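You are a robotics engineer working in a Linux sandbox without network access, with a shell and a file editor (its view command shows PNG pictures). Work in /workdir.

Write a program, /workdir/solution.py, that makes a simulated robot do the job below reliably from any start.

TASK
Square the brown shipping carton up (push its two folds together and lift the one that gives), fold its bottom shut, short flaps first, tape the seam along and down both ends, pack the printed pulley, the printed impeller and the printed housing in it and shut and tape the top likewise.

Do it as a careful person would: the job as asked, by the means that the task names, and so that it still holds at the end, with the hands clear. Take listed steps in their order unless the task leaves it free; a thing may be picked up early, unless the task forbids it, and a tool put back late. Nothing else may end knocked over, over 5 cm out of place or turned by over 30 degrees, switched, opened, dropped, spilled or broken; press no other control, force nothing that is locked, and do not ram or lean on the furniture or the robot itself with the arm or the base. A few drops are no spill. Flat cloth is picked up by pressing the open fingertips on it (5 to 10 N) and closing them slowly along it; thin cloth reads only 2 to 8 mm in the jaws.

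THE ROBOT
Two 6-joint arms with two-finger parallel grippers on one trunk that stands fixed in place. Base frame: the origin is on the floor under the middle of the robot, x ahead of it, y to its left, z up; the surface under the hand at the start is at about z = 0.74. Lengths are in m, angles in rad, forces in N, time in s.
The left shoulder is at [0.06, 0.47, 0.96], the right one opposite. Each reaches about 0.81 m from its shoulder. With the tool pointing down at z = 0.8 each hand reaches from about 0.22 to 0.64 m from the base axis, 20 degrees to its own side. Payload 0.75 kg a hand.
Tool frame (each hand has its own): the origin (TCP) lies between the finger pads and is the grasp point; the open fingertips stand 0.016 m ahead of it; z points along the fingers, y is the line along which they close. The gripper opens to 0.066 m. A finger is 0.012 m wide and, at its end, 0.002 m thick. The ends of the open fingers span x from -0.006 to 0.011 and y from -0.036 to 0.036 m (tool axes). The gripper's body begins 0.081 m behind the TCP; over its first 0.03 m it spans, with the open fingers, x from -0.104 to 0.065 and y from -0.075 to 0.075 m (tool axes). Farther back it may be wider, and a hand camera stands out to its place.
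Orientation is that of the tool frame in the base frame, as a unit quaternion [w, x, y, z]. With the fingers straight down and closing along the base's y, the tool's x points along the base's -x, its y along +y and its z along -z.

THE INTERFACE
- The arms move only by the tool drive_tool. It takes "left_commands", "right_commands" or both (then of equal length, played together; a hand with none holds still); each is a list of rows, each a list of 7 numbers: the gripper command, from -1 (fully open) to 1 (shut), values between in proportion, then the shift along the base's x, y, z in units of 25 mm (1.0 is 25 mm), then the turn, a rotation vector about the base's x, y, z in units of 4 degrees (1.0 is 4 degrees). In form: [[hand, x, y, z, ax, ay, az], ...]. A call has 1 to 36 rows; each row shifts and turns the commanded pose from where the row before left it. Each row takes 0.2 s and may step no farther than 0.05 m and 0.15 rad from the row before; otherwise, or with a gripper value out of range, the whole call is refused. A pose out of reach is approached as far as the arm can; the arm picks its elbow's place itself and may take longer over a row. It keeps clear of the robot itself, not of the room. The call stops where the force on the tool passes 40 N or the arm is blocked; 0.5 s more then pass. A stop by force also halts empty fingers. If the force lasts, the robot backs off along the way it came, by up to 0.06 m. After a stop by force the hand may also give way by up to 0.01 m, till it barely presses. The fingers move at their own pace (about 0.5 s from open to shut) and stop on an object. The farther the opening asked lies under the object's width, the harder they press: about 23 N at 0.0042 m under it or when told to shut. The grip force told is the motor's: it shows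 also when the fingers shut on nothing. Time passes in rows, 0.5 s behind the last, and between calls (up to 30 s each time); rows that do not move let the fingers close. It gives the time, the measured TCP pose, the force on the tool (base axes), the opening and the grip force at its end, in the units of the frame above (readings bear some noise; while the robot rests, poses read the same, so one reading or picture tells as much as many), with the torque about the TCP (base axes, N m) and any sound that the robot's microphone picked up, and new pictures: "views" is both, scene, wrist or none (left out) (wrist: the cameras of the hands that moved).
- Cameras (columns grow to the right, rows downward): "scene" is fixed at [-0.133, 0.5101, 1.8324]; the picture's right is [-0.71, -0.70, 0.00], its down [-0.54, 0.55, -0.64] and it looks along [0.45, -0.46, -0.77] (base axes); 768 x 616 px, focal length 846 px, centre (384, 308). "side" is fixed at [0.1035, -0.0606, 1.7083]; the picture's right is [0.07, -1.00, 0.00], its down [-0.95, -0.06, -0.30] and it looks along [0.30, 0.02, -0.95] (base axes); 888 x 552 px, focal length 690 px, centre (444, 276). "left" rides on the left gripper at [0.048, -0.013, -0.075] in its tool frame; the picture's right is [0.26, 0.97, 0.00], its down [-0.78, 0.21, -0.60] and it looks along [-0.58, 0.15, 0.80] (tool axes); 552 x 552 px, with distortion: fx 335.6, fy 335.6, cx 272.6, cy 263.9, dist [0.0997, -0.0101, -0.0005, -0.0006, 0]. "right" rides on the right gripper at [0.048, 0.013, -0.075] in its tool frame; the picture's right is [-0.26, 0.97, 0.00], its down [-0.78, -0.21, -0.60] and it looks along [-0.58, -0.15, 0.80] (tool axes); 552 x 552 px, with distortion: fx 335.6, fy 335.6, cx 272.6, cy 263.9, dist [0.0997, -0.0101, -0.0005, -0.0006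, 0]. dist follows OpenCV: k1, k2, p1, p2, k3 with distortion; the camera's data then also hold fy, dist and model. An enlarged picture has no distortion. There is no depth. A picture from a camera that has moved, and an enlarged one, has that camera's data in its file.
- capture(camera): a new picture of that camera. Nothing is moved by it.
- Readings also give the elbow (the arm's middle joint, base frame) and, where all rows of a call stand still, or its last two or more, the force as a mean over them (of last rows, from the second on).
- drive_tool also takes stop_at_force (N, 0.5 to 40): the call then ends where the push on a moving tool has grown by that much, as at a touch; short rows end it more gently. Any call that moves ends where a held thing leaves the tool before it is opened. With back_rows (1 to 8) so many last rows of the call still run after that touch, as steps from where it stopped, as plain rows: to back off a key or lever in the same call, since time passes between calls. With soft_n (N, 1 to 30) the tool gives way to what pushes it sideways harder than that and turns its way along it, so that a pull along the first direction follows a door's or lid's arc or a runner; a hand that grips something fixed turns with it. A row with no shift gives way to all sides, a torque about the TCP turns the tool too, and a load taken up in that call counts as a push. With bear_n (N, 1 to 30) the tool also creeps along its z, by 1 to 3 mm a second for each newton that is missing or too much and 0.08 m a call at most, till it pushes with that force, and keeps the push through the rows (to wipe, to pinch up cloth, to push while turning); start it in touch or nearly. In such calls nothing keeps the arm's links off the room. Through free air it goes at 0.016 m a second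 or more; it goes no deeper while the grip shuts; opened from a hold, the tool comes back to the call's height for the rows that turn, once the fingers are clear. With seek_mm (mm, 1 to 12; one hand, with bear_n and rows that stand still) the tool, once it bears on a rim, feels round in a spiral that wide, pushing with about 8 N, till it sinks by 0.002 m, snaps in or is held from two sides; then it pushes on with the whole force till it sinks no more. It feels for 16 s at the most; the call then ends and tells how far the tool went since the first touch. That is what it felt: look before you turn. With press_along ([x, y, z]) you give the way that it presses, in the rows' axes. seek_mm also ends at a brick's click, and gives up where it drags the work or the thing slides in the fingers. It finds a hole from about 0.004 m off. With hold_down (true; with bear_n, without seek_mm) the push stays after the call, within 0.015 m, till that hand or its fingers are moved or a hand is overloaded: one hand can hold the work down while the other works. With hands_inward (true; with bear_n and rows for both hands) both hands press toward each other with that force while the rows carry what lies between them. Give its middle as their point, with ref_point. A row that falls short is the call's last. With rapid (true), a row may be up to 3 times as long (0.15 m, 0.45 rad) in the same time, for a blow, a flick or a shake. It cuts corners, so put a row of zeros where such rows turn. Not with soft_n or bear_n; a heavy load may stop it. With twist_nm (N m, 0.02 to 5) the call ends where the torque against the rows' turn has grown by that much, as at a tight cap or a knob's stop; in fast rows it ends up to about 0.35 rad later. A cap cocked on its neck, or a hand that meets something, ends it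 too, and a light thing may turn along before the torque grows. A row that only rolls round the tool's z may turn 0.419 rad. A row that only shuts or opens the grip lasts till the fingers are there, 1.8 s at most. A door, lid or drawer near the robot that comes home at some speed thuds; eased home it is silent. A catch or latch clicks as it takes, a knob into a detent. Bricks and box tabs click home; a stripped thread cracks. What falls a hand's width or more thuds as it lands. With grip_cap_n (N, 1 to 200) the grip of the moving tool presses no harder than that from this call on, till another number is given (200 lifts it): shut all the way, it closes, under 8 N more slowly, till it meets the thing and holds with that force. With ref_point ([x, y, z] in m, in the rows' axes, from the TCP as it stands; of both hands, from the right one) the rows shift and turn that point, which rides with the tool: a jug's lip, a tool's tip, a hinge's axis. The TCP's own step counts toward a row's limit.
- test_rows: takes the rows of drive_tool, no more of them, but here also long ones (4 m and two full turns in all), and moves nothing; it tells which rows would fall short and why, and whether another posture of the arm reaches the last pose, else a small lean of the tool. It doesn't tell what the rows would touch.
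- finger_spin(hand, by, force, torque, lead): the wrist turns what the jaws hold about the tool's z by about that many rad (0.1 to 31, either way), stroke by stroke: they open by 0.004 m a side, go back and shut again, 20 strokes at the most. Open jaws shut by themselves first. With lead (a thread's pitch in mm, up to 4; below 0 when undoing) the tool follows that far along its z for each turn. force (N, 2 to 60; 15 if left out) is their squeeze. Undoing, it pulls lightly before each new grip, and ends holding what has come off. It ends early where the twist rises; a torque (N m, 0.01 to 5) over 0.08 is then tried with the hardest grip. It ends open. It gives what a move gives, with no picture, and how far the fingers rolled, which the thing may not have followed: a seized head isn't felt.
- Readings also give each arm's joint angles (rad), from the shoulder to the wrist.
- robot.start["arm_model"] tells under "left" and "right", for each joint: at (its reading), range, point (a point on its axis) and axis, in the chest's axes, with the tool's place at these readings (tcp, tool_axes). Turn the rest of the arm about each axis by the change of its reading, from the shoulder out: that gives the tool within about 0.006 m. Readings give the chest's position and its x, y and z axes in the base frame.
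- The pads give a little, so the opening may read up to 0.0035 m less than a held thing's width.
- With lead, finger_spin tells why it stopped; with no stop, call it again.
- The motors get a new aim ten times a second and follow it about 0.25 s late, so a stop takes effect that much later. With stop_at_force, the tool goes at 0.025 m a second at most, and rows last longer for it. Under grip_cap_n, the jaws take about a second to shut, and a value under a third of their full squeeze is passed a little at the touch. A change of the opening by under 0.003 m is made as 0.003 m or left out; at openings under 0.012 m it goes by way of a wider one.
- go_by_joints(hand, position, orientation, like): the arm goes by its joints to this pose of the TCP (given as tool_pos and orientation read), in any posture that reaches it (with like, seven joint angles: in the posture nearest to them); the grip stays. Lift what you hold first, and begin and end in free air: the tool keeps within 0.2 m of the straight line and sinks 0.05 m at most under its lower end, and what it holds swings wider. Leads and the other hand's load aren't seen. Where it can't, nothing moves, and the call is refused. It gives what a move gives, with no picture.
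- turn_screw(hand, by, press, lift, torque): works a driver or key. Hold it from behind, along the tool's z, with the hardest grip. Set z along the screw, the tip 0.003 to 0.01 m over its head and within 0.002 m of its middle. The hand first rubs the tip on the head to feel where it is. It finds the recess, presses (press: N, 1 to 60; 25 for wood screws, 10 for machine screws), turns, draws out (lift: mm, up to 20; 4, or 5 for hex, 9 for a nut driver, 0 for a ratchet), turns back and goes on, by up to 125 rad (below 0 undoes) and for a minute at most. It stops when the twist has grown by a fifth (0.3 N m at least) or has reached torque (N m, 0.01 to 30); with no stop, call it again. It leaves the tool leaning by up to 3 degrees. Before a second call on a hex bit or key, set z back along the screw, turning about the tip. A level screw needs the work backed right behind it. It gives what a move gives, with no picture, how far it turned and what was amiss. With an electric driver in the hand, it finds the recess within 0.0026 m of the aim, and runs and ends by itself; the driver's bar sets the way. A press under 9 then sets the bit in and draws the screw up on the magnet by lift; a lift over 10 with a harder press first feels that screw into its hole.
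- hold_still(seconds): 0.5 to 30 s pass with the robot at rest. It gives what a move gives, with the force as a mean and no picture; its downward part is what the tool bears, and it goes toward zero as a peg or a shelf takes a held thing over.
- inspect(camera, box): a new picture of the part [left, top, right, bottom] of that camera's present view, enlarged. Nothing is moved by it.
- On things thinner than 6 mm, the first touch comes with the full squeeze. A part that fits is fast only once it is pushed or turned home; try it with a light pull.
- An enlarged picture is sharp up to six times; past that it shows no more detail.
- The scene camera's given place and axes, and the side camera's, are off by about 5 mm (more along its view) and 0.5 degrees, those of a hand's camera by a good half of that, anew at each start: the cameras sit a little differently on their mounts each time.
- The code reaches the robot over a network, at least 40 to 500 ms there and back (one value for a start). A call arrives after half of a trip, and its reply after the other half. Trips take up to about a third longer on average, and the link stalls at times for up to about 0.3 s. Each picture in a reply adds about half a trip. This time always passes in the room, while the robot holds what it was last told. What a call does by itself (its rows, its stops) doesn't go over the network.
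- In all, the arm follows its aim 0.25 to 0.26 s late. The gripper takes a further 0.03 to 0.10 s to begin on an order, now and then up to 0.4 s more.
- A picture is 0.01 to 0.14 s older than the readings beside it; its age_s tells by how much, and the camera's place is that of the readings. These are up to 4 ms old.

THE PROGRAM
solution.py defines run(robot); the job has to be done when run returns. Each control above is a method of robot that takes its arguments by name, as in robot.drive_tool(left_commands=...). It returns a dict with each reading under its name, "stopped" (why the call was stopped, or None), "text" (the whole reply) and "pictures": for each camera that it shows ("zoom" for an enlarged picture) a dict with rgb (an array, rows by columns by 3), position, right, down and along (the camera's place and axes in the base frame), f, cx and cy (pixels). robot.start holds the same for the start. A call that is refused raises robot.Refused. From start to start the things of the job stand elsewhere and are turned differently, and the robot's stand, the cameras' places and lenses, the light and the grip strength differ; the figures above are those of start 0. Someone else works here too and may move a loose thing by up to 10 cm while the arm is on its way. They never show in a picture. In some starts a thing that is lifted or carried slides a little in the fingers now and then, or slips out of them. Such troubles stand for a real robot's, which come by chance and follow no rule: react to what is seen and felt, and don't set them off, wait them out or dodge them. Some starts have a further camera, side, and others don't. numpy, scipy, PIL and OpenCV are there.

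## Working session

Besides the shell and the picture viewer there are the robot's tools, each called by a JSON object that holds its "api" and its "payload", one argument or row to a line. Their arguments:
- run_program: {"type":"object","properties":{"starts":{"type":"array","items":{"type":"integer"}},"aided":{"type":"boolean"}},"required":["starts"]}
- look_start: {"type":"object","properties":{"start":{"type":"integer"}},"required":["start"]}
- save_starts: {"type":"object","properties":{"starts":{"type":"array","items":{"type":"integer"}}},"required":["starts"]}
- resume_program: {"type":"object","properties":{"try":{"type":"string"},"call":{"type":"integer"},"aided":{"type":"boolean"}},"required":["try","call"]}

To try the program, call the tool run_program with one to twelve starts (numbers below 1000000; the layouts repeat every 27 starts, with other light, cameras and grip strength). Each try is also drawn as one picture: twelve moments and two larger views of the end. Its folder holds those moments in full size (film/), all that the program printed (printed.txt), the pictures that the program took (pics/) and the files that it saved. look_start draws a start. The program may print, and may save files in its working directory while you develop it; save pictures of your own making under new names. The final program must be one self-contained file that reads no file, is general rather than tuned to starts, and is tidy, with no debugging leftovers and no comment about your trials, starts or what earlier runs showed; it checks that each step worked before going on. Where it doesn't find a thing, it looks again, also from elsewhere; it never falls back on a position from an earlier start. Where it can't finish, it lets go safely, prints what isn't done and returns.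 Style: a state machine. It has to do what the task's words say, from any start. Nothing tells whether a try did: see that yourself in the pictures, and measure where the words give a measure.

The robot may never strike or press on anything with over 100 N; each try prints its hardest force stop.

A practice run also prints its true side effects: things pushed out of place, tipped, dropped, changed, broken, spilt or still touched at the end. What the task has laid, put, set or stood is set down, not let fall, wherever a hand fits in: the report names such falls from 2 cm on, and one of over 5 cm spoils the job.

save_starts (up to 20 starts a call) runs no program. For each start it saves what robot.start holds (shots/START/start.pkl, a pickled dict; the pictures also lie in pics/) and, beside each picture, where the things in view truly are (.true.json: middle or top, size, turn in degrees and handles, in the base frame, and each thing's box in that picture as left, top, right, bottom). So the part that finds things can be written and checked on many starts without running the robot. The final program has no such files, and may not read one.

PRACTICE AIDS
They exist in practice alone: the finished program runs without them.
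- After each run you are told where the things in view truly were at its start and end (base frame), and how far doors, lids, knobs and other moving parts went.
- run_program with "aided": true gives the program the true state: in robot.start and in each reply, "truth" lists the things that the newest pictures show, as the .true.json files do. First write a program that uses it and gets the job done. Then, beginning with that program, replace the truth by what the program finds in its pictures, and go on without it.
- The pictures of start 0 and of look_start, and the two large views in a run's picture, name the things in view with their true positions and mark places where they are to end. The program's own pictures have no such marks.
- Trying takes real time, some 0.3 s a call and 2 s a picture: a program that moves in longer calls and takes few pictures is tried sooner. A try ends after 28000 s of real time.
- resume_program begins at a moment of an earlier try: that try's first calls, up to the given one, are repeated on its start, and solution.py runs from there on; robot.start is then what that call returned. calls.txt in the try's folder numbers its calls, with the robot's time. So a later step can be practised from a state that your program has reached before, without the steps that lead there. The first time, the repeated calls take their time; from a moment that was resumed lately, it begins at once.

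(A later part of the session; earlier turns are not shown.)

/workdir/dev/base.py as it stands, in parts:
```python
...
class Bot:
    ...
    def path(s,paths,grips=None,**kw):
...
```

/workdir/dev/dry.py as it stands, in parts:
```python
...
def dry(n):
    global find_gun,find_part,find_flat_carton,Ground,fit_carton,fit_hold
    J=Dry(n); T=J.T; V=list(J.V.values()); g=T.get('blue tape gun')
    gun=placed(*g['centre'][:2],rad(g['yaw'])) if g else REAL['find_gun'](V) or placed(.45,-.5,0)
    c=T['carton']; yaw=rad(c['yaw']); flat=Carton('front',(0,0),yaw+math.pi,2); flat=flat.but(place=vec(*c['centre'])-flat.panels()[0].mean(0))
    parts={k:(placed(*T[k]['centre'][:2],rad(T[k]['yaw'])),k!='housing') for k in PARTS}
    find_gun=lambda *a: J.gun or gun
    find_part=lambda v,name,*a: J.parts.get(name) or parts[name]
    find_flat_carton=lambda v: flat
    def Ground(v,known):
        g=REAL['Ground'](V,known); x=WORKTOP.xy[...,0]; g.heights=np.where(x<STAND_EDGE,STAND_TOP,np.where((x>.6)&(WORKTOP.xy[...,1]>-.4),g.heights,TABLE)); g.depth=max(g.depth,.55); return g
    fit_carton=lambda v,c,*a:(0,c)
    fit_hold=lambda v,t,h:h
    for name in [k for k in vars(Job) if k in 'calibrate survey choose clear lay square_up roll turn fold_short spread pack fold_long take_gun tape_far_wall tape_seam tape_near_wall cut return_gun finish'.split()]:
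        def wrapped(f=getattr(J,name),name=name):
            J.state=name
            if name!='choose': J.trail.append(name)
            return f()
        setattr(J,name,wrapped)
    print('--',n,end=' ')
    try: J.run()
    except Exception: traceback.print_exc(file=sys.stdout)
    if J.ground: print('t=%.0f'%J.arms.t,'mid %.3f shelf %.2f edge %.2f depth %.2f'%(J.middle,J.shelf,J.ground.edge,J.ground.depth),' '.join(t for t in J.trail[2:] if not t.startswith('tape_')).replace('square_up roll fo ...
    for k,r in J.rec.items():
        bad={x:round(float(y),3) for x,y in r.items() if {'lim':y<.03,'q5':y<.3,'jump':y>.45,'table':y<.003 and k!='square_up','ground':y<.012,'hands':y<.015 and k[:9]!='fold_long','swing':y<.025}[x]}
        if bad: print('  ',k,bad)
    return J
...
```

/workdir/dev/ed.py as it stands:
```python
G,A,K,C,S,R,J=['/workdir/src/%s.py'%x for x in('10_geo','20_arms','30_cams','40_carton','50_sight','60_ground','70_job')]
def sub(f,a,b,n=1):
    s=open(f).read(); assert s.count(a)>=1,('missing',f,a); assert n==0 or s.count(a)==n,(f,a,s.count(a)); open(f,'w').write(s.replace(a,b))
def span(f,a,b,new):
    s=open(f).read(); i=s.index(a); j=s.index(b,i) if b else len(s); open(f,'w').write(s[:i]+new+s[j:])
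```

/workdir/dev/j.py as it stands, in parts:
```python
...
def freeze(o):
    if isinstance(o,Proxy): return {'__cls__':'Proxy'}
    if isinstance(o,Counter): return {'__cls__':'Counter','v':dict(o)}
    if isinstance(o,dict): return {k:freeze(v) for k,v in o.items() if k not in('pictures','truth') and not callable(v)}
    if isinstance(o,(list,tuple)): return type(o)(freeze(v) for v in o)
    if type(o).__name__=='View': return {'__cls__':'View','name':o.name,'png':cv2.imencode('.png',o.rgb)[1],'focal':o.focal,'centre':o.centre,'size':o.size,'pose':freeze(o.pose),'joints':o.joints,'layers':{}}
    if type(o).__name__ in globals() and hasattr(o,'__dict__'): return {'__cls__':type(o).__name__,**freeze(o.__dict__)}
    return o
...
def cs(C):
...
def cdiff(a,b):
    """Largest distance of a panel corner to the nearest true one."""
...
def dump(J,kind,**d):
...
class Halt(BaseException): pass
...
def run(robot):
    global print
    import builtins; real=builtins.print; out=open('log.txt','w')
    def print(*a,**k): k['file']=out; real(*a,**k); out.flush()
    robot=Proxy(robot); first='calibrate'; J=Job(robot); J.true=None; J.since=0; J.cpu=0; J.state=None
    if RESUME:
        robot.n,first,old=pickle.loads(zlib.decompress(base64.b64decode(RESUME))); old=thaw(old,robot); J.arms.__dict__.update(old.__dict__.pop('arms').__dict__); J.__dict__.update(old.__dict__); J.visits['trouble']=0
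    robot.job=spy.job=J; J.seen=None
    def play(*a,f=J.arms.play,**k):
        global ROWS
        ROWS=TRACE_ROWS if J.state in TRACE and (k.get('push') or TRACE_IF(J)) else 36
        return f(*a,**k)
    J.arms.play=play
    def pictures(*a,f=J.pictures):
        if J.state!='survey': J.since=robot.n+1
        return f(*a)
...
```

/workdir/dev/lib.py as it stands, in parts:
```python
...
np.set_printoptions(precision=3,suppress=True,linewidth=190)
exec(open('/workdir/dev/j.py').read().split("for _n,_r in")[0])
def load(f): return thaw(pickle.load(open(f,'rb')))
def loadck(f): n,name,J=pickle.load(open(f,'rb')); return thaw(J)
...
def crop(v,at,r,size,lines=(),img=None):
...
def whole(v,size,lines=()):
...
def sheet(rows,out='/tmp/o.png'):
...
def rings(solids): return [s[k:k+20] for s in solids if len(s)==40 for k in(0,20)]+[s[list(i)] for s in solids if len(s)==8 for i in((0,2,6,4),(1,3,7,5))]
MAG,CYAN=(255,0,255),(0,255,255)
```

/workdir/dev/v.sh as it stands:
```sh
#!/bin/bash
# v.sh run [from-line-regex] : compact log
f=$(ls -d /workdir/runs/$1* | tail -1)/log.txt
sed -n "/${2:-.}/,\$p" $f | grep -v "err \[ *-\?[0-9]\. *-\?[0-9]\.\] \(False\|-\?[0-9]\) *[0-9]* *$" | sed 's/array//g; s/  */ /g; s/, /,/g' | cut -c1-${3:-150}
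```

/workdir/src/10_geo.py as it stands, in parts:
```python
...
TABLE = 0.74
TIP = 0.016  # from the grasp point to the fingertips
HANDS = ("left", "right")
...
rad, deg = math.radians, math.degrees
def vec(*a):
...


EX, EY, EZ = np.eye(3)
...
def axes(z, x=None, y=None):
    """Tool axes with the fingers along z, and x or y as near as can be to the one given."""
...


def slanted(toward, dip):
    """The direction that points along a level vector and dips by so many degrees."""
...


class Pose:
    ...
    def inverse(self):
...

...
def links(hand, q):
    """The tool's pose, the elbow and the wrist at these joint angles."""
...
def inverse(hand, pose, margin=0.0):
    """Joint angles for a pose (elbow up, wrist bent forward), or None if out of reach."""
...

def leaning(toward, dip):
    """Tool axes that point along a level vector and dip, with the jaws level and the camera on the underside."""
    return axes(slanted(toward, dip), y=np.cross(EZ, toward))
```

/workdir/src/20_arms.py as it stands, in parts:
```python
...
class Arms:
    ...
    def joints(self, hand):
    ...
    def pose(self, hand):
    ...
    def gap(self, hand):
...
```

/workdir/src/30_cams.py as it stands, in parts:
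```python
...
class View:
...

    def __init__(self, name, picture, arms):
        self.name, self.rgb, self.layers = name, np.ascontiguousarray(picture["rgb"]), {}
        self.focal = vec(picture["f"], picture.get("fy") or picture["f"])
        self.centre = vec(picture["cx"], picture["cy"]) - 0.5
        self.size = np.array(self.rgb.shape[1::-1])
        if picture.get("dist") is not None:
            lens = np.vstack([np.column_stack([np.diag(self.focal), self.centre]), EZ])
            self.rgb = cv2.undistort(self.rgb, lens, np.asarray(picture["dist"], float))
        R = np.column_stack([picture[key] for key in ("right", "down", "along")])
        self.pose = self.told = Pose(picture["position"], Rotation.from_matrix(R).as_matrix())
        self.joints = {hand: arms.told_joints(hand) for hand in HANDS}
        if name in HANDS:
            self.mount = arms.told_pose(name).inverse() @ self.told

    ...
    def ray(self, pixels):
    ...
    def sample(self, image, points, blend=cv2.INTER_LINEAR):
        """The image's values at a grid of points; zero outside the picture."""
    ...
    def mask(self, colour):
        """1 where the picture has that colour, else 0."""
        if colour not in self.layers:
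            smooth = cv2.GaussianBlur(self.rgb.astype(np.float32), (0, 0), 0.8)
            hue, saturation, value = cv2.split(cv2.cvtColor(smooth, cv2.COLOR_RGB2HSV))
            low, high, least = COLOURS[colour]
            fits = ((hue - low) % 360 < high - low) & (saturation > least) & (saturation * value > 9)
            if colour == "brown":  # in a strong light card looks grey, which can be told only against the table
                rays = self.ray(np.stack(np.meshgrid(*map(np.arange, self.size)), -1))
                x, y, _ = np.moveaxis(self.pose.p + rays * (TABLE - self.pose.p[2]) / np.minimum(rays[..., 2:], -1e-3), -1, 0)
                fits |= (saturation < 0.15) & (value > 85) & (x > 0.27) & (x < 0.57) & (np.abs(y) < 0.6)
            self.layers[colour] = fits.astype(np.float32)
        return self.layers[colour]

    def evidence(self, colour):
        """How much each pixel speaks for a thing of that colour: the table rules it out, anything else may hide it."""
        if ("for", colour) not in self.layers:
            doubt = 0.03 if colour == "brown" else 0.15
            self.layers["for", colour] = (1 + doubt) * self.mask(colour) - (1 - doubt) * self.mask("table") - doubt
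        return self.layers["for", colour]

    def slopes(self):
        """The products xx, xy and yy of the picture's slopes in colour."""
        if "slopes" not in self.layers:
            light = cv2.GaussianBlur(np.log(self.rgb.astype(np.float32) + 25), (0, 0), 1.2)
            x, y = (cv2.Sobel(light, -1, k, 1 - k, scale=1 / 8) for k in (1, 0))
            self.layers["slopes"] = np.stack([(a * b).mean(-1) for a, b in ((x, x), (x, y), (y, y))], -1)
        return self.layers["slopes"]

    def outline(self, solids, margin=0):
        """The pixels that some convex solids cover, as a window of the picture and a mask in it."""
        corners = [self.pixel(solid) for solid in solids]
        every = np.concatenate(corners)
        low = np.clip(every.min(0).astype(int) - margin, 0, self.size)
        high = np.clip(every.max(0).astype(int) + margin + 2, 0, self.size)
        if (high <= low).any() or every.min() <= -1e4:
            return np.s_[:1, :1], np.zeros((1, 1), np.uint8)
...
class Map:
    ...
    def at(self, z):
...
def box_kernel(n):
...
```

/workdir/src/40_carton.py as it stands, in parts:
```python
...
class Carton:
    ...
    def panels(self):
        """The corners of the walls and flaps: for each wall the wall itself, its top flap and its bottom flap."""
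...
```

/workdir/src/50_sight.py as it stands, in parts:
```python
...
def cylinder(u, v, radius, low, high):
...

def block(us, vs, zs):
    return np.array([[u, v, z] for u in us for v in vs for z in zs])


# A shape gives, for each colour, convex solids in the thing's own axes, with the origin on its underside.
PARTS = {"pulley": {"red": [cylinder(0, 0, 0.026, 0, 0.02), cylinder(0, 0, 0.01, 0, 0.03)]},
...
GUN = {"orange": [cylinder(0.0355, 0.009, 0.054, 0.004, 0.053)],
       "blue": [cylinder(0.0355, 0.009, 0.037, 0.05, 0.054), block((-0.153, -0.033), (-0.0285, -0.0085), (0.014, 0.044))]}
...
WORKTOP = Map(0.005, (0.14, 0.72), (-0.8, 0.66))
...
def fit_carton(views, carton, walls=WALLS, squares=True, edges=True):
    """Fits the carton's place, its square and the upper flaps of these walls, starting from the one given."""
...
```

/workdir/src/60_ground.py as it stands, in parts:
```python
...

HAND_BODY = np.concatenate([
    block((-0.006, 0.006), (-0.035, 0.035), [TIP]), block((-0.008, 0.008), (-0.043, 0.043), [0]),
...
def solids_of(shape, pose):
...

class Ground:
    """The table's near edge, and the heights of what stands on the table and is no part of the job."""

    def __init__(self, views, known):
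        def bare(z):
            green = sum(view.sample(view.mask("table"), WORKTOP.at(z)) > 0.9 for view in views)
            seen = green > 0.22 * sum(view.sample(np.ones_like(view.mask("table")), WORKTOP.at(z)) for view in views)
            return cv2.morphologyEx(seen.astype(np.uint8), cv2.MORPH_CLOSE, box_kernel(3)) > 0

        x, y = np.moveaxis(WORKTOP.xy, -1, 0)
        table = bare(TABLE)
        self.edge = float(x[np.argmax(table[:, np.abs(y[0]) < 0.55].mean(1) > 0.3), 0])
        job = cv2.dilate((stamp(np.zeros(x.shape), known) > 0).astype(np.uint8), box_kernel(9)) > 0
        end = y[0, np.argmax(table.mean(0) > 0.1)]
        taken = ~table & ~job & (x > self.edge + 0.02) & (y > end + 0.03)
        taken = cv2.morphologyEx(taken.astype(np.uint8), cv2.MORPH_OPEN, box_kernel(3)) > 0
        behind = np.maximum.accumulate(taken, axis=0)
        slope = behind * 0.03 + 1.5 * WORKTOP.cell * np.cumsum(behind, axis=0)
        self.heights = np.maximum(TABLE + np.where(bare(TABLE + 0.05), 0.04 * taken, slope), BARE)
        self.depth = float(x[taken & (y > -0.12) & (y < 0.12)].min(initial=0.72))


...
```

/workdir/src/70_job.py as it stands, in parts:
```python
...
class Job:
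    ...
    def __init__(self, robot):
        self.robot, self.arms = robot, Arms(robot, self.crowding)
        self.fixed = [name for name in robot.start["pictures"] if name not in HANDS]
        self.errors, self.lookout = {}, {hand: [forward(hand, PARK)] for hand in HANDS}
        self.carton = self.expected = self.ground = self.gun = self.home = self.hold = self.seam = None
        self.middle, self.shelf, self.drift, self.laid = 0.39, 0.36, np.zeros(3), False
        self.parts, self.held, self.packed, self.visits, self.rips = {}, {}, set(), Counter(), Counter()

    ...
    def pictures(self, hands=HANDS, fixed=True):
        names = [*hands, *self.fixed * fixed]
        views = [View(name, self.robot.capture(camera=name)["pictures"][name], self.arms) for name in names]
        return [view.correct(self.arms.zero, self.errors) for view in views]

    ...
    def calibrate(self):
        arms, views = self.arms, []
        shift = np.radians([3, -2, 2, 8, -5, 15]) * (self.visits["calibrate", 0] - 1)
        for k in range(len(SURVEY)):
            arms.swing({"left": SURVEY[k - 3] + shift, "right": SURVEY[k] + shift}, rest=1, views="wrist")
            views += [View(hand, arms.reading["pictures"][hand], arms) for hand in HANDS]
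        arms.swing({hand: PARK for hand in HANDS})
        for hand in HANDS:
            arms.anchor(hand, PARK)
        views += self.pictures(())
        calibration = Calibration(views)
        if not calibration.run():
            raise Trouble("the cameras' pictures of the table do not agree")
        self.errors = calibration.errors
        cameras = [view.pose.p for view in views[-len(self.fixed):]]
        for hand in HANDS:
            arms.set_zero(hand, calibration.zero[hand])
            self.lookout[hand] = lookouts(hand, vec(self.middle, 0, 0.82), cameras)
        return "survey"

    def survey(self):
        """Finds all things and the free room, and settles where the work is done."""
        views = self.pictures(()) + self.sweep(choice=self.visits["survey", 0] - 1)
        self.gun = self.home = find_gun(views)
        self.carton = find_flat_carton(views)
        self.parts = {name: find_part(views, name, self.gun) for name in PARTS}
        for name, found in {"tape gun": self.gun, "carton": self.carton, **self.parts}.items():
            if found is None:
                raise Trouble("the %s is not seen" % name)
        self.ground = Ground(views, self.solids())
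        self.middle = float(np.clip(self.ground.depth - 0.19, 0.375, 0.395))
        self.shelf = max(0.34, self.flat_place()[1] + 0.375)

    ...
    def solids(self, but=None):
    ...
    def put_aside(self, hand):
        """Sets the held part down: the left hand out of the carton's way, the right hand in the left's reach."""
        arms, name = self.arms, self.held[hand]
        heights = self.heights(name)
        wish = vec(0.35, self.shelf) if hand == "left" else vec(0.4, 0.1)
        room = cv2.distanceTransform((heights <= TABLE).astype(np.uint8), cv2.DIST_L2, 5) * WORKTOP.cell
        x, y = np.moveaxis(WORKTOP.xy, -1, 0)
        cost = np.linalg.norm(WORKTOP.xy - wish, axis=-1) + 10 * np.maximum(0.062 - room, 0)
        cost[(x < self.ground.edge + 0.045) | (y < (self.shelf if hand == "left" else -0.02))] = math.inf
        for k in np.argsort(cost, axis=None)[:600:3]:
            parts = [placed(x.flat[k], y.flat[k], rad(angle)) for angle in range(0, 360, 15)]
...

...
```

{"api": "resume_program", "payload": {
  "try": "050_start123",
  "call": 245,
  "aided": true
}}

```text
start 123: the program ran to its end; ended at 531 s after 45 calls; force stops 0; side effects: order carton back bottom is still touched; order carton front bottom is still touched; picture: runs/054_start123/film.png
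truly, at the start (base frame, m): brown shipping carton middle [0.37, -0.095, 0.742], turned -90.0 degrees; printed pulley middle [0.282, 0.121, 0.755], turned -2.0 degrees; brown shipping carton inside top [0.325, -0.095, 0.818], turned -90.0 degrees; printed impeller middle [0.585, 0.117, 0.754], turned 124.0 degrees; printed housing middle [0.429, 0.256, 0.757], turned -140.0 degrees; brown shipping carton back wall middle [0.37, -0.245, 0.751], turned to 178.0 degrees (shut 90.0, open 0.0); brown shipping carton right wall middle [0.37, -0.28, 0.744], turned to 2.0 degrees (shut 90.0, open 0.0); brown shipping carton back bottom flap middle [0.281, -0.245, 0.751], turned to 0.0 degrees (shut 90.0, open 0.0); brown shipping carton back top flap middle [0.459, -0.245, 0.751], turned to 0.0 degrees (shut 90.0, open 0.0); brown shipping carton right bottom flap middle [0.285, -0.28, 0.744], turned to -0.0 degrees (shut 90.0, open 0.0); brown shipping carton right top flap middle [0.455, -0.28, 0.744], turned to -0.0 degrees (shut 90.0, open 0.0); brown shipping carton left wall middle [0.37, -0.06, 0.748], turned to 2.0 degrees (shut 90.0, open 0.0); brown shipping carton front bottom flap middle [0.281, -0.095, 0.742], turned to 0.0 degrees (shut 90.0, open 0.0); brown shipping carton front top flap middle [0.459, -0.095, 0.742], turned to 0.0 degrees (shut 90.0, open 0.0); brown shipping carton left bottom flap middle [0.285, -0.06, 0.748], turned to 0.0 degrees (shut 90.0, open 0.0); brown shipping carton left top flap middle [0.455, -0.06, 0.748], turned to 0.0 degrees (shut 90.0, open 0.0)
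truly, at the end (base frame, m): brown shipping carton middle [0.364, 0.04, 0.866], turned -178.0 degrees; printed pulley middle [0.249, 0.347, 0.755], turned 43.0 degrees; brown shipping carton inside top [0.366, -0.037, 0.911], turned -178.0 degrees; printed impeller middle [0.312, 0.437, 0.754], turned 64.0 degrees; printed housing middle [0.343, 0.345, 0.757], turned -74.0 degrees; brown shipping carton right bottom flap middle [0.289, -0.041, 0.911], turned to 92.5 degrees (shut 90.0, open 0.0); brown shipping carton front bottom flap middle [0.365, 0.001, 0.917], turned to 90.4 degrees (shut 90.0, open 0.0); brown shipping carton back bottom flap middle [0.361, -0.076, 0.917], turned to 89.9 degrees (shut 90.0, open 0.0); brown shipping carton right wall middle [0.251, -0.04, 0.866], turned to 87.5 degrees (shut 90.0, open 0.0); brown shipping carton left bottom flap middle [0.436, -0.034, 0.912], turned to 91.6 degrees (shut 90.0, open 0.0); brown shipping carton back wall middle [0.362, -0.114, 0.866], turned to 92.5 degrees (shut 90.0, open 0.0); brown shipping carton left wall middle [0.475, -0.035, 0.866], turned to 87.5 degrees (shut 90.0, open 0.0); brown shipping carton right top flap middle [0.251, -0.04, 0.781], turned to 0.0 degrees (shut 90.0, open 0.0); brown shipping carton front top flap middle [0.364, 0.038, 0.778], turned to 2.8 degrees (shut 90.0, open 0.0); brown shipping carton back top flap middle [0.362, -0.115, 0.778], turned to -0.9 degrees (shut 90.0, open 0.0); brown shipping carton left top flap middle [0.475, -0.035, 0.781], turned to 0.0 degrees (shut 90.0, open 0.0)
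truly, parts that move: brown shipping carton back wall turns from 90 (shut) to 0 (open) degrees: 178 at the start, 92.4 to 178 on the way, 92.5 at the end; brown shipping carton right wall turns from 90 (shut) to 0 (open) degrees: 2 at the start, 2 to 87.6 on the way, 87.5 at the end; brown shipping carton back bottom flap turns from 90 (shut) to 0 (open) degrees: 0 at the start, 0 to 90.4 on the way, 89.9 at the end; brown shipping carton back top flap turns from 90 (shut) to 0 (open) degrees: 0 at the start, -0.9 to 1.6 on the way, -0.9 at the end; brown shipping carton right bottom flap turns from 90 (shut) to 0 (open) degrees: -0 at the start, -0 to 92.5 on the way, 92.5 at the end; brown shipping carton right top flap turns from 90 (shut) to 0 (open) degrees: -0 at the start, -0 to -0 on the way, 0 at the end; brown shipping carton left wall turns from 90 (shut) to 0 (open) degrees: 2 at the start, 2 to 87.6 on the way, 87.5 at the end; brown shipping carton front bottom flap turns from 90 (shut) to 0 (open) degrees: 0 at the start, -0.7 to 90.4 on the way, 90.4 at the end
END take_gun #290 t=529 troubles 0
```

```bash
cd /workdir; dev/v.sh 054 . 190
```

```text
>fold_long #245 t=471
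 #254 l[384 34 908] m[ 1 -1 2] P[ 0 -4 0] r[ 380 -128 953] m[ 2 -3 2] P[ 0 4 -2] BOT(364,-40) y2 sq88 f[-1,92,22,92] 
 #256 l[383 34 909] m[ 0 -1 3] P[ 0 -4 0] r[ 380 -104 934] m[ 2 -1 -1] P[ 0 4 -6] BOT(364,-40) y2 sq87 f[-1,92,56,92] 
 #258 l[382 34 906] m[-1 -1 1] P[ 0 -1 0] r[378 -97 899] m[ 1 -2 -4] P[ 0 1 -7] BOT(363,-41) y2 sq87 f[-1,92,90,92] 
 #260 l[383 35 906] m[0 0 1] P[0 0 0] r[379 -96 898] m[ 1 -1 1] P[ 0 0 -7] BOT(363,-39) y2 sq87 f[-1,92,90,92] 
 #262 l[383 35 906] m[0 0 1] P[0 0 0] r[378 -96 897] m[ 1 -1 0] P[ 0 0 -10] BOT(363,-39) y2 sq87 f[-1,92,90,92] 
 #264 l[382 85 905] m[-1 0 0] P[0 0 0] r[379 -96 898] m[ 1 -1 0] P[ 0 0 -10] BOT(363,-39) y2 sq87 f[-1,92,90,92] 
 #266 l[348 72 990] m[0 0 3] P[0 0 0] r[379 -96 898] m[ 1 -1 0] P[ 0 0 -10] BOT(363,-39) y2 sq87 f[-1,92,90,92] 
 #268 l[348 35 987] m[ 0 0 -1] P[0 0 0] r[379 -96 898] m[ 1 -1 0] P[ 0 0 -10] BOT(363,-39) y2 sq87 f[-1,92,90,92] 
 #270 l[349 22 987] m[ 0 0 -2] P[0 0 0] r[379 -96 898] m[ 1 -1 0] P[ 0 0 -10] BOT(363,-39) y2 sq87 f[-1,92,90,92] 
 #272 l[348 -2 984] m[2 1 2] P[ 0 -4 -2] r[379 -96 898] m[ 1 -1 0] P[ 0 3 -10] BOT(363,-39) y2 sq87 f[18,92,90,92] 
 #274 l[345 -30 965] m[3 0 2] P[ 0 -4 -5] r[378 -96 897] m[ 1 -1 0] P[ 0 3 -10] BOT(363,-38) y1 sq87 f[49,92,90,92] 
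 #276 l[341 -43 929] m[ 0 0 -3] P[ 0 -1 -7] r[378 -95 898] m[1 0 0] P[ 0 1 -10] BOT(363,-38) y2 sq87 f[83,92,90,92] 
 #278 l[341 -43 921] m[ 0 1 -2] P[ 0 0 -7] r[378 -95 897] m[1 0 0] P[ 0 0 -10] BOT(363,-38) y1 sq88 f[90,92,90,92] 
 #280 l[340 -42 921] m[ 0 2 -1] P[ 0 0 -16] r[378 -95 899] m[1 0 1] P[0 0 0] BOT(363,-38) y1 sq88 f[90,92,90,92] 
 #282 l[340 -42 921] m[ 0 3 -2] P[ 0 0 -16] r[ 377 -175 957] m[0 0 0] P[0 0 0] BOT(363,-37) y1 sq88 f[90,92,90,92] 
 #284 l[340 -42 921] m[ 0 3 -2] P[ 0 0 -16] r[ 382 -274 1042] m[-1 0 2] P[0 0 0] BOT(363,-37) y1 sq88 f[90,92,90,92] 
 #286 l[341 -41 921] m[ 0 3 -2] P[ 0 0 -16] r[ 324 -303 1099] m[-1 -1 2] P[0 0 0] BOT(363,-37) y1 sq88 f[90,92,90,92] 
 fit #290 BOT(363,-42) y1 sq90 f[57,90,84,90] | true BOT(363,-37) y1 sq88 f[90,92,90,92] d43 MISSEEN
>take_gun #290 t=529
HALT
END #290 t=529 cpu=108
```

```bash
cd /workdir; export OMP_NUM_THREADS=1; cat > dev/sv.py <<'E'
"""sv.py size dump... : result (magenta) and truth (cyan) over each view of carton dumps"""
exec(open('/workdir/dev/lib.py').read())
rows=[]; size=int(sys.argv[1])
for f in sys.argv[2:]:
    d=load(glob.glob('/workdir/runs/'+f+'*')[0]); C,T=d['result'],d['true']; print(f,cs(C),'|',cs(T),[v.name for v in d['views']])
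    rows.append([crop(v,(T or C).pose.p,.24,size,[(c.panels(),col) for c,col in((T,CYAN),(C,MAG)) if c]) for v in d['views']][:4])
sheet(rows)
E
python dev/sv.py 430 '054*/cfit_290' '050_start114/cfind_153' '050_start125/cfind_212'
```

```text
054*/cfit_290 BOT(363,-42) y1 sq90 f[57, 90, 84, 90] | BOT(363,-37) y1 sq88 f[90, 92, 90, 92] ['right', 'scene', 'side']
050_start114/cfind_153 front(339,-260) y87 sq28 | front(347,-267) y92 sq2 ['left', 'right', 'scene', 'side']
050_start125/cfind_212 BOT(394,-0) y90 sq90 f[-34, -1, -2, 2] | BOT(397,-1) y89 sq90 f[1, 0, 0, 0] ['left', 'right', 'scene', 'side']
```

View /tmp/o.png

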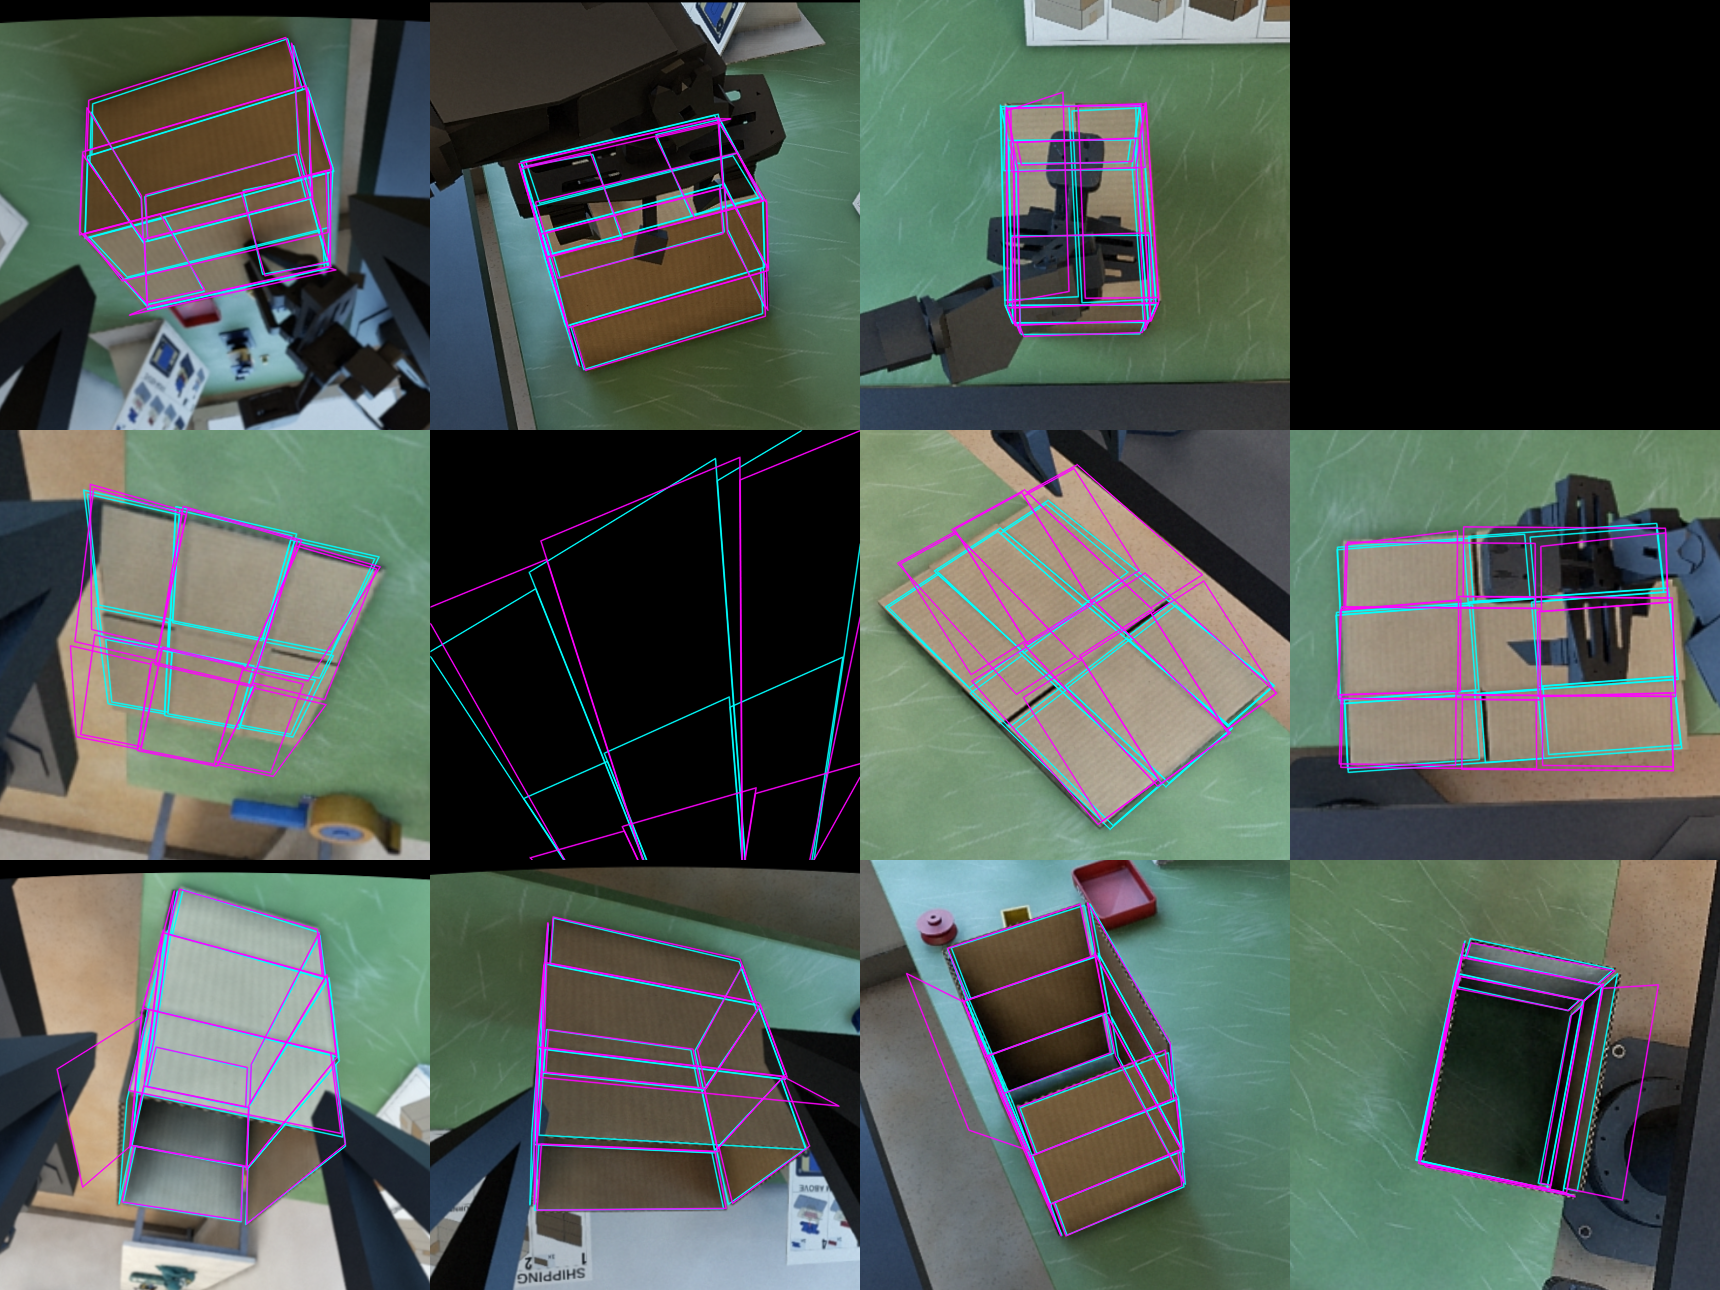

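```bash
cd /workdir; export OMP_NUM_THREADS=1; ls runs/*/c{find,fit,follow,flat}_*.pkl 2>/dev/null | cut -d/ -f2 | uniq -c; cat dev/shots.py; cp -r src /tmp/src_a; cat > /tmp/e.py <<'E'
exec(open('/workdir/dev/ed.py').read())
sub(G,'''def leaning(toward, dip):
    """Tool axes that point along a level vector and dip, with the jaws level and the camera on the underside."""
    return axes(slanted(toward, dip), y=np.cross(EZ, toward))
''','''def leaning(toward, dip):
    """Tool axes that point along a level vector and dip, with the jaws level and the camera on the underside."""
    return axes(slanted(toward, dip), y=np.cross(EZ, toward))


def block(us, vs, zs):
    return np.array([[u, v, z] for u in us for v in vs for z in zs])


def hand_solids(gap):
    """Convex solids in the tool's axes: the two fingers, their rail, the two boxes on it and the wrist."""
    cuts = (TIP, 0.006, 0.002), (0, 0.008, 0.01), (-0.045, 0.025, 0.033)
    fingers = [np.concatenate([block((-half, half), (side * gap / 2, side * (gap / 2 + thick)), [z]) for z, half, thick in cuts])
               for side in (1, -1)]
    return fingers + [block((-0.022, 0.022), (-0.078, 0, 0.078), (-0.075, -0.11)), block((0.035, 0.065), (-0.03, 0.03), (-0.07, -0.1)),
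                      block((-0.11, -0.05), (-0.021, 0.021), (-0.085, -0.14)), block((-0.03, 0.03), (-0.03, 0.03), (-0.045, -0.2))]


def arm_solids(hand, q, gap):
    """The hand and the forearm as convex solids in the base frame."""
    tool, elbow, wrist = links(hand, q)
    cube = block(*[(-0.04, 0.04)] * 3)
    return [tool @ solid for solid in hand_solids(gap)] + [np.concatenate([wrist + cube, elbow + cube])]
''')
sub(S,'''def block(us, vs, zs):
    return np.array([[u, v, z] for u in us for v in vs for z in zs])


''','')
span(R,"HAND_BODY = np.concatenate([","STAND_EDGE","HAND_BODY = np.concatenate(hand_solids(0.066))\n")
sub(K,'''    def __init__(self, name, picture, arms):
        self.name, self.rgb, self.layers = name, np.ascontiguousarray(picture["rgb"]), {}
''','''    def __init__(self, name, picture, arms, edge=0.0):
        self.name, self.rgb, self.layers, self.edge = name, np.ascontiguousarray(picture["rgb"]), {}, edge
        self.robot = [solid for hand in HANDS for solid in arm_solids(hand, arms.joints(hand), arms.gap(hand))]
''')
span(K,'''            if colour == "brown":  # in a strong''',"    def slopes(self)",'''            if colour == "brown":  # in a strong light card looks grey, which can be told only against the table
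                x, y = self.backdrop()
                fits |= (saturation < 0.15) & (value > 85) & (x > 0.27) & (x < 0.57) & (np.abs(y) < 0.6)
            self.layers[colour] = fits.astype(np.float32)
        return self.layers[colour]

    def backdrop(self):
        """For each pixel the x and y at which its ray meets the table's plane."""
        rays = self.ray(np.stack(np.meshgrid(*map(np.arange, self.size)), -1))
        return np.moveaxis(self.pose.p + rays * (TABLE - self.pose.p[2]) / np.minimum(rays[..., 2:], -1e-3), -1, 0)[:2]

    def clear(self):
        """0 where the robot's own arms are in the picture, else 1."""
        clear = np.ones(self.size[::-1], np.float32)
        for solid in self.robot:
            window, mask = self.outline([solid], 4)
            clear[window] *= 1 - cv2.dilate(mask, box_kernel(9))
        return clear

    def evidence(self, colour):
        """How much each pixel speaks for a thing of that colour: the table rules it out, anything else may hide it."""
        if ("for", colour) not in self.layers:
            doubt, seen = 0.15, self.mask(colour)
            if colour == "brown":  # the floor in front of the table may be brown too
                doubt, seen = 0.03, seen * np.where(self.backdrop()[0] > self.edge, 1, 0.05).astype(np.float32)
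            self.layers["for", colour] = (1 + doubt) * seen - (1 - doubt) * self.mask("table") * self.clear() - doubt
        return self.layers["for", colour]

''')
sub(K,'''            self.layers["slopes"] = np.stack([(a * b).mean(-1) for a, b in ((x, x), (x, y), (y, y))], -1)''','''            products = np.stack([(a * b).mean(-1) for a, b in ((x, x), (x, y), (y, y))], -1)
            self.layers["slopes"] = products * self.clear()[..., None]''')
sub(J,'''["pictures"][name], self.arms) for name in names]''','''["pictures"][name], self.arms, self.edge) for name in names]''')
sub(J,"self.middle, self.shelf, self.drift, self.laid = 0.39, 0.36, np.zeros(3), False","self.edge, self.middle, self.shelf, self.drift, self.laid = 0.0, 0.39, 0.36, np.zeros(3), False")
sub(J,"self.ground.edge","self.edge",0)
sub(J,'''        self.errors = calibration.errors
''','''        self.errors, self.edge = calibration.errors, table_edge(views)
''')
sub(J,"Ground(views, self.solids())","Ground(views, self.edge, self.solids())")
span(R,"class Ground:","        job = cv2.dilate",'''def bare_table(views, z=TABLE):
    """The places of the worktop's map that the views, laid over each other at that height, show as table."""
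    green = sum(view.sample(view.mask("table"), WORKTOP.at(z)) > 0.9 for view in views)
    seen = green > 0.22 * sum(view.sample(np.ones_like(view.mask("table")), WORKTOP.at(z)) for view in views)
    return cv2.morphologyEx(seen.astype(np.uint8), cv2.MORPH_CLOSE, box_kernel(3)) > 0


def table_edge(views):
    x, y = WORKTOP.xy[:, 0, 0], WORKTOP.xy[0, :, 1]
    return float(x[np.argmax(bare_table(views)[:, np.abs(y) < 0.55].mean(1) > 0.3)])


class Ground:
    """The heights of what stands on the table and is no part of the job, and the depth of the free room."""

    def __init__(self, views, edge, known):
        x, y = np.moveaxis(WORKTOP.xy, -1, 0)
        table = bare_table(views)
''')
sub(R,"(x > self.edge + 0.02)","(x > edge + 0.02)")
sub(R,"np.where(bare(TABLE + 0.05)","np.where(bare_table(views, TABLE + 0.05)")
H='/workdir/dev/j.py'
sub(H,"'joints':o.joints,'layers':{}}","'joints':o.joints,'layers':{},'edge':o.edge,'robot':o.robot}")
sub(H,"J.visits['trouble']=0\n","J.visits['trouble']=0; J.edge=J.edge or J.ground.edge\n")
E
python /tmp/e.py
cat > dev/ev.py <<'E'
"""ev.py kind runglob... : refit dumped carton views"""
exec(open('/workdir/dev/lib.py').read())
import time
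kind=sys.argv[1]; fn=dict(find=find_carton,fit=lambda *a:fit_carton(*a)[1],follow=follow_carton,flat=find_flat_carton)[kind]
def prep(f):
    d=load(f); ck=loadck(sorted(glob.glob(os.path.dirname(f)+'/ck_*.pkl'))[-1])
    for v in d['views']:
        if not hasattr(v,'robot'):
            v.edge=ck.ground.edge; v.robot=[s for h in HANDS for s in arm_solids(h,v.joints[h]+ck.arms.zero[h],.066)]
    for a in d['args']:
        for c in (a if isinstance(a,list) else [a]):
            if isinstance(c,Carton) and not hasattr(c,'taped'): c.taped=()
    return d
if __name__=='__main__':
  E=[]
  for g in sys.argv[2:]:
    for f in sorted(glob.glob('/workdir/runs/%s*/c%s_*.pkl'%(g,kind))):
        d=prep(f); T=d['true']
        if T is None: continue
        C=fn(d['views'],*d['args']); e=[cdiff(c,T)*1e3 if c else 99 for c in(d['result'],C)]; E.append(e)
        if max(e)>14: print(f[14:],'was %.0f now %.0f'%tuple(e),cs(C),'|',cs(T),flush=True)
  print(len(E),np.median(E,0),np.mean(np.array(E)>20,0))
E
(python dev/ev.py find 050_start114 050_start125 > /tmp/a.txt 2>&1 &) ; python dev/ev.py fit 050 053 054; python dev/ev.py find 050_start123; sleep 45; cat /tmp/a.txt
```

```text
     21 046_start15
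     11 048_start0
     11 048_start15
     11 048_start3
     35 049_start15
     15 050_start114
     26 050_start117
      1 050_start121
     34 050_start123
     22 050_start125
      1 050_start130
      2 051_start117
      2 052_start123
      2 053_start123
      2 054_start123
exec(open('/workdir/dev/lib.py').read())
class FakeRobot:
    def __init__(s,st): s.start=st
def shot(n):
    st=pickle.load(open('/workdir/shots/%d/start.pkl'%n,'rb')); A=Arms(FakeRobot(st),None)
    V={k:View(k,p,A) for k,p in st['pictures'].items()}; T={}
    for k in V:
        for t in json.load(open('/workdir/shots/%d/pics/000_%s.true.json'%(n,k)))['things']: T.setdefault(t['name'].replace('brown shipping ','').replace('printed ',''),{}).update(t)
    return V,T
050_start123/cfit_263.pkl was 55 now 54 BOT(326,25) y23 sq92 f[3, 90, -10, 90] | BOT(328,22) y26 sq89 f[38, 92, -5, 97]
050_start123/cfit_310.pkl was 36 now 39 BOT(340,12) y16 sq90 f[0, 90, -9, 90] | BOT(337,20) y17 sq89 f[34, 91, -10, 92]
050_start123/cfit_355.pkl was 38 now 38 BOT(337,16) y15 sq89 f[4, 90, -14, 90] | BOT(335,19) y16 sq89 f[34, 91, -10, 92]
050_start123/cfit_402.pkl was 37 now 39 BOT(341,20) y15 sq90 f[5, 90, -16, 90] | BOT(339,21) y16 sq89 f[35, 91, -11, 92]
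053_start123/cfit_290.pkl was 43 now 11 BOT(362,-57) y-1 sq90 f[87, 90, 86, 90] | BOT(361,-53) y0 sq89 f[90, 93, 90, 92]
054_start123/cfit_290.pkl was 43 now 9 BOT(363,-42) y1 sq90 f[87, 90, 86, 90] | BOT(363,-37) y1 sq88 f[90, 92, 90, 92]
7 [38.11  38.314] [0.857 0.571]
15 [8.133 7.952] [0. 0.]
050_start114/cfind_048.pkl was 66 now 11 front(348,-277) y91 sq4 | front(343,-271) y92 sq2
050_start114/cfind_107.pkl was 65 now 10 front(347,-277) y91 sq4 | front(343,-271) y92 sq2
050_start114/cfind_132.pkl was 99 now 11 front(347,-277) y91 sq5 | front(343,-271) y92 sq2
050_start114/cfind_153.pkl was 73 now 11 front(352,-273) y91 sq4 | front(347,-267) y92 sq2
050_start114/cfind_175.pkl was 120 now 11 front(359,-266) y90 sq4 | front(354,-261) y91 sq2
050_start114/cfind_197.pkl was 99 now 11 front(361,-267) y92 sq4 | front(356,-261) y92 sq2
050_start114/cfind_218.pkl was 90 now 10 front(361,-267) y92 sq4 | front(357,-261) y93 sq2
050_start114/cfind_240.pkl was 127 now 11 front(362,-266) y93 sq4 | front(357,-260) y94 sq2
050_start125/cfind_212.pkl was 48 now 6 BOT(394,0) y90 sq90 f[1, -1, -2, 1] | BOT(397,-1) y89 sq90 f[1, 0, 0, 0]
050_start125/cfind_356.pkl was 15 now 14 BOT(419,-41) y11 sq88 f[80, 90, 82, 90] | BOT(421,-43) y11 sq88 f[90, 90, 90, 90]
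050_start125/cfind_371.pkl was 16 now 15 BOT(419,-41) y12 sq88 f[80, 90, 80, 90] | BOT(421,-43) y11 sq88 f[90, 90, 90, 90]
050_start125/cfind_386.pkl was 16 now 16 BOT(419,-41) y12 sq88 f[79, 90, 81, 90] | BOT(421,-43) y11 sq88 f[90, 90, 90, 90]
050_start125/cfind_401.pkl was 16 now 16 BOT(419,-41) y12 sq88 f[78, 90, 80, 90] | BOT(421,-43) y11 sq88 f[90, 90, 90, 90]
21 [15.58  10.457] [0.429 0.   ]
```

```bash
cd /workdir; export OMP_NUM_THREADS=1; ls runs/050_start125/gun_* runs/049_start15/gun_* runs/050_start125/hold_* runs/049_start15/hold_*| tr '\n' ' '; cat > /tmp/k.py <<'E'
exec(open('/workdir/dev/lib.py').read())
rows=[]
for f in ['050_start125/gun_263','050_start125/gun_268','049_start15/gun_311','049_start15/gun_316']:
    g=glob.glob('/workdir/runs/'+f[:-2]+'*')
    print(g)
E
python /tmp/k.py
```

```text
runs/049_start15/gun_229.pkl runs/049_start15/gun_234.pkl runs/049_start15/gun_264.pkl runs/049_start15/gun_312.pkl runs/049_start15/gun_317.pkl runs/049_start15/gun_384.pkl runs/049_start15/hold_245.pkl runs/049_start15/hold_329.pkl runs/050_start125/gun_043.pkl runs/050_start125/gun_265.pkl runs/050_start125/gun_270.pkl runs/050_start125/gun_351.pkl runs/050_start125/hold_281.pkl ['/workdir/runs/050_start125/gun_265.pkl', '/workdir/runs/050_start125/gun_270.pkl']
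['/workdir/runs/050_start125/gun_265.pkl', '/workdir/runs/050_start125/gun_270.pkl']
['/workdir/runs/049_start15/gun_384.pkl', '/workdir/runs/049_start15/gun_312.pkl', '/workdir/runs/049_start15/gun_317.pkl']
['/workdir/runs/049_start15/gun_384.pkl', '/workdir/runs/049_start15/gun_312.pkl', '/workdir/runs/049_start15/gun_317.pkl']
```

```bash
cd /workdir; export OMP_NUM_THREADS=1; cat > /tmp/k.py <<'E'
exec(open('/workdir/dev/lib.py').read())
rows=[]
us=np.arange(-.17,.175,.0004); vs=np.arange(.08,-.09,-.0004)
for f in ['050_start125/gun_265','050_start125/gun_270']:
    d=load('/workdir/runs/'+f+'.pkl'); g=d['result']; v=d['views'][0]; print(f,v.name,(g.inverse()@v.pose.p*1e3).round(),d['TR'].get('blue tape gun'))
    row=[]
    for w in (.003,.052):
        P=np.stack([*np.meshgrid(us,vs),np.full((len(vs),len(us)),w)],-1)
        im=v.sample(v.rgb,g@P).copy(); im=(255*(im/255.)**.7).astype(np.uint8)
        for u in range(-150,176,25): c=int((u/1e3+.17)/.0004); im[::6,c]=255; cv2.putText(im,str(u),(c+2,12),0,.35,(255,255,0))
        for x in range(-75,76,25): r=int((.08-x/1e3)/.0004); im[r,::6]=255; cv2.putText(im,str(x),(2,r-2),0,.35,(255,255,0))
        row.append(im)
    rows.append(row)
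sheet(rows)
E
python /tmp/k.py
```

```text
050_start125/gun_265 right [-138.   61.  372.] {'name': 'blue tape gun', 'centre': [0.492, -0.454, 0.769], 'size': [0.307, 0.125, 0.058], 'yaw': 5.0, 'tilt': 0, 'foot_top_z': [0.74, 0.798], 'handles': [[0.401, -0.48, 0.769]], 'call': 263}
050_start125/gun_270 right [  5. -29. 168.] {'name': 'blue tape gun', 'centre': [0.492, -0.454, 0.769], 'size': [0.307, 0.125, 0.058], 'yaw': 5.0, 'tilt': 0, 'foot_top_z': [0.74, 0.798], 'handles': [[0.401, -0.48, 0.769]], 'call': 270}
```

View /tmp/o.png

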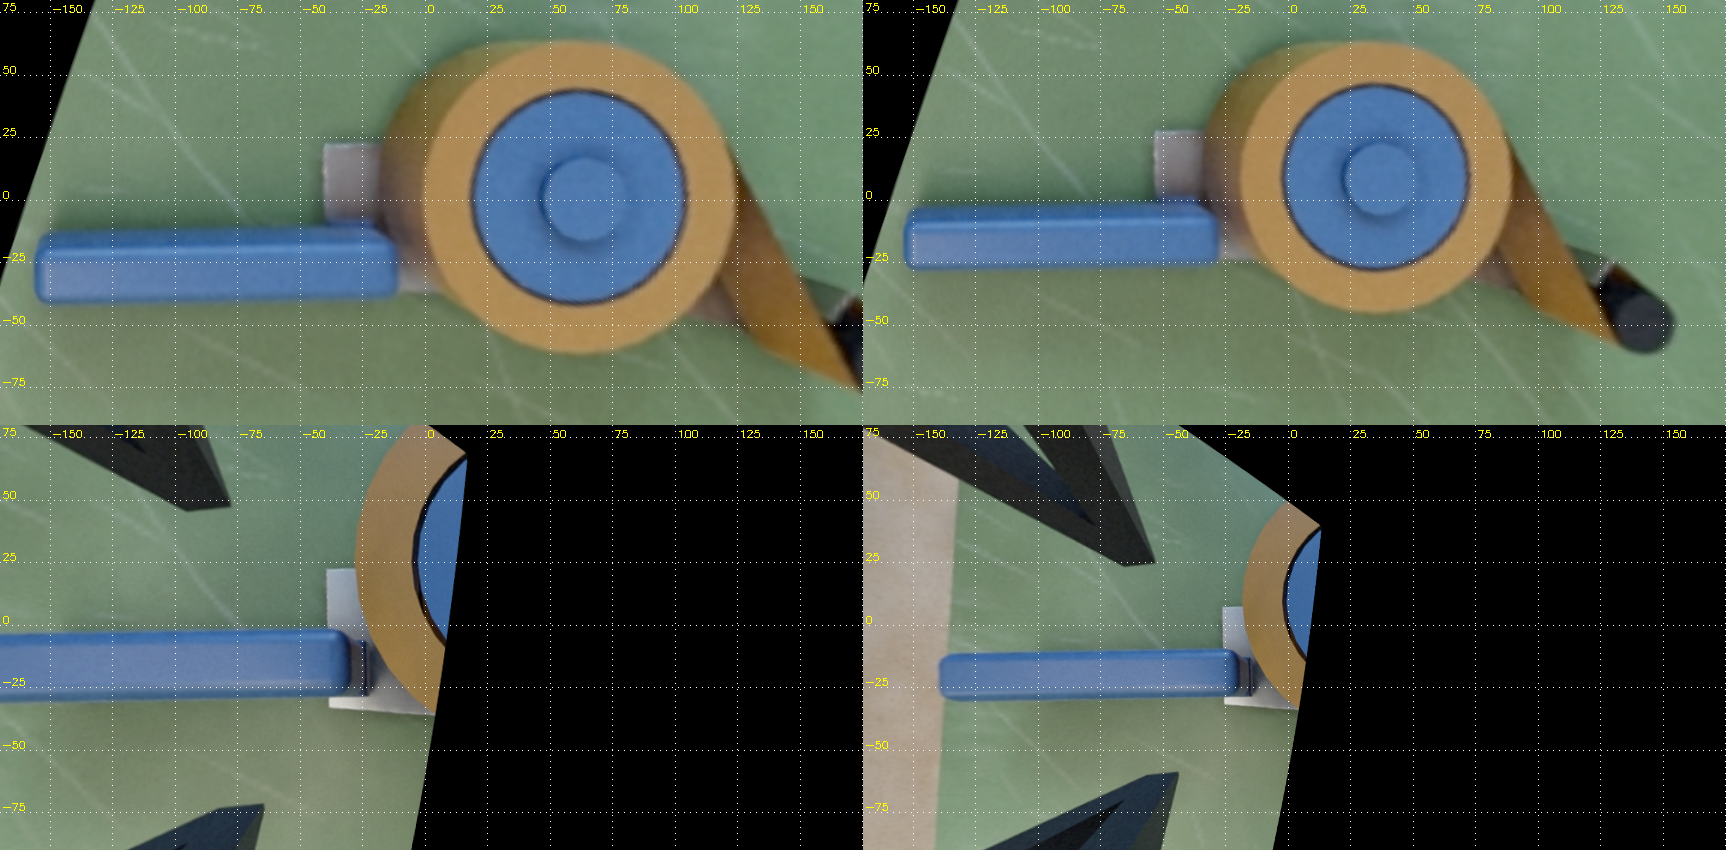

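```bash
cd /workdir; export OMP_NUM_THREADS=1; cat > /tmp/k.py <<'E'
exec(open('/workdir/dev/lib.py').read())
rows=[]
for f in sys.argv[1:]:
    d=load(glob.glob('/workdir/runs/'+f+'*')[0]); tool,h0=d['args']; h=d['result']; g=tool@h.inverse(); t=d['TR'].get('blue tape gun'); print(f,deg(math.asin(-h.R[2,2])),h.p,t,'model handle',g@vec(-.093,-.0185,.029),'tilt',deg(math.acos(g.R[2,2])))
    sol=solids_of(GUN,g)+[g@cylinder(.142,-.051,.012,.004,.053)]
    rows.append([whole(d['views'][0],560,[(rings(sol),MAG)])]+[crop(v,g.p,.19,560,[(rings(sol),MAG)]) for v in d['views'][1:]])
sheet(rows)
E
python /tmp/k.py 050_start125/hold_281 049_start15/hold_329
```

```text
050_start125/hold_281 51.5 [-0.06  -0.018  0.02 ] {'name': 'blue tape gun', 'centre': [0.468, -0.267, 1.104], 'size': [0.307, 0.125, 0.058], 'yaw': -38.0, 'tilt': 77, 'foot_top_z': [0.936, 1.271], 'handles': [[0.424, -0.246, 1.185]], 'call': 281} model handle [ 0.427 -0.254  1.179] tilt 81.29597568001013
049_start15/hold_329 39.0 [-0.054 -0.018  0.012] {'name': 'blue tape gun', 'centre': [0.465, -0.234, 1.097], 'size': [0.307, 0.125, 0.058], 'yaw': 7.0, 'tilt': 91, 'foot_top_z': [0.932, 1.263], 'handles': [[0.422, -0.238, 1.182]], 'call': 329} model handle [ 0.424 -0.251  1.177] tilt 93.32315844096856
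```

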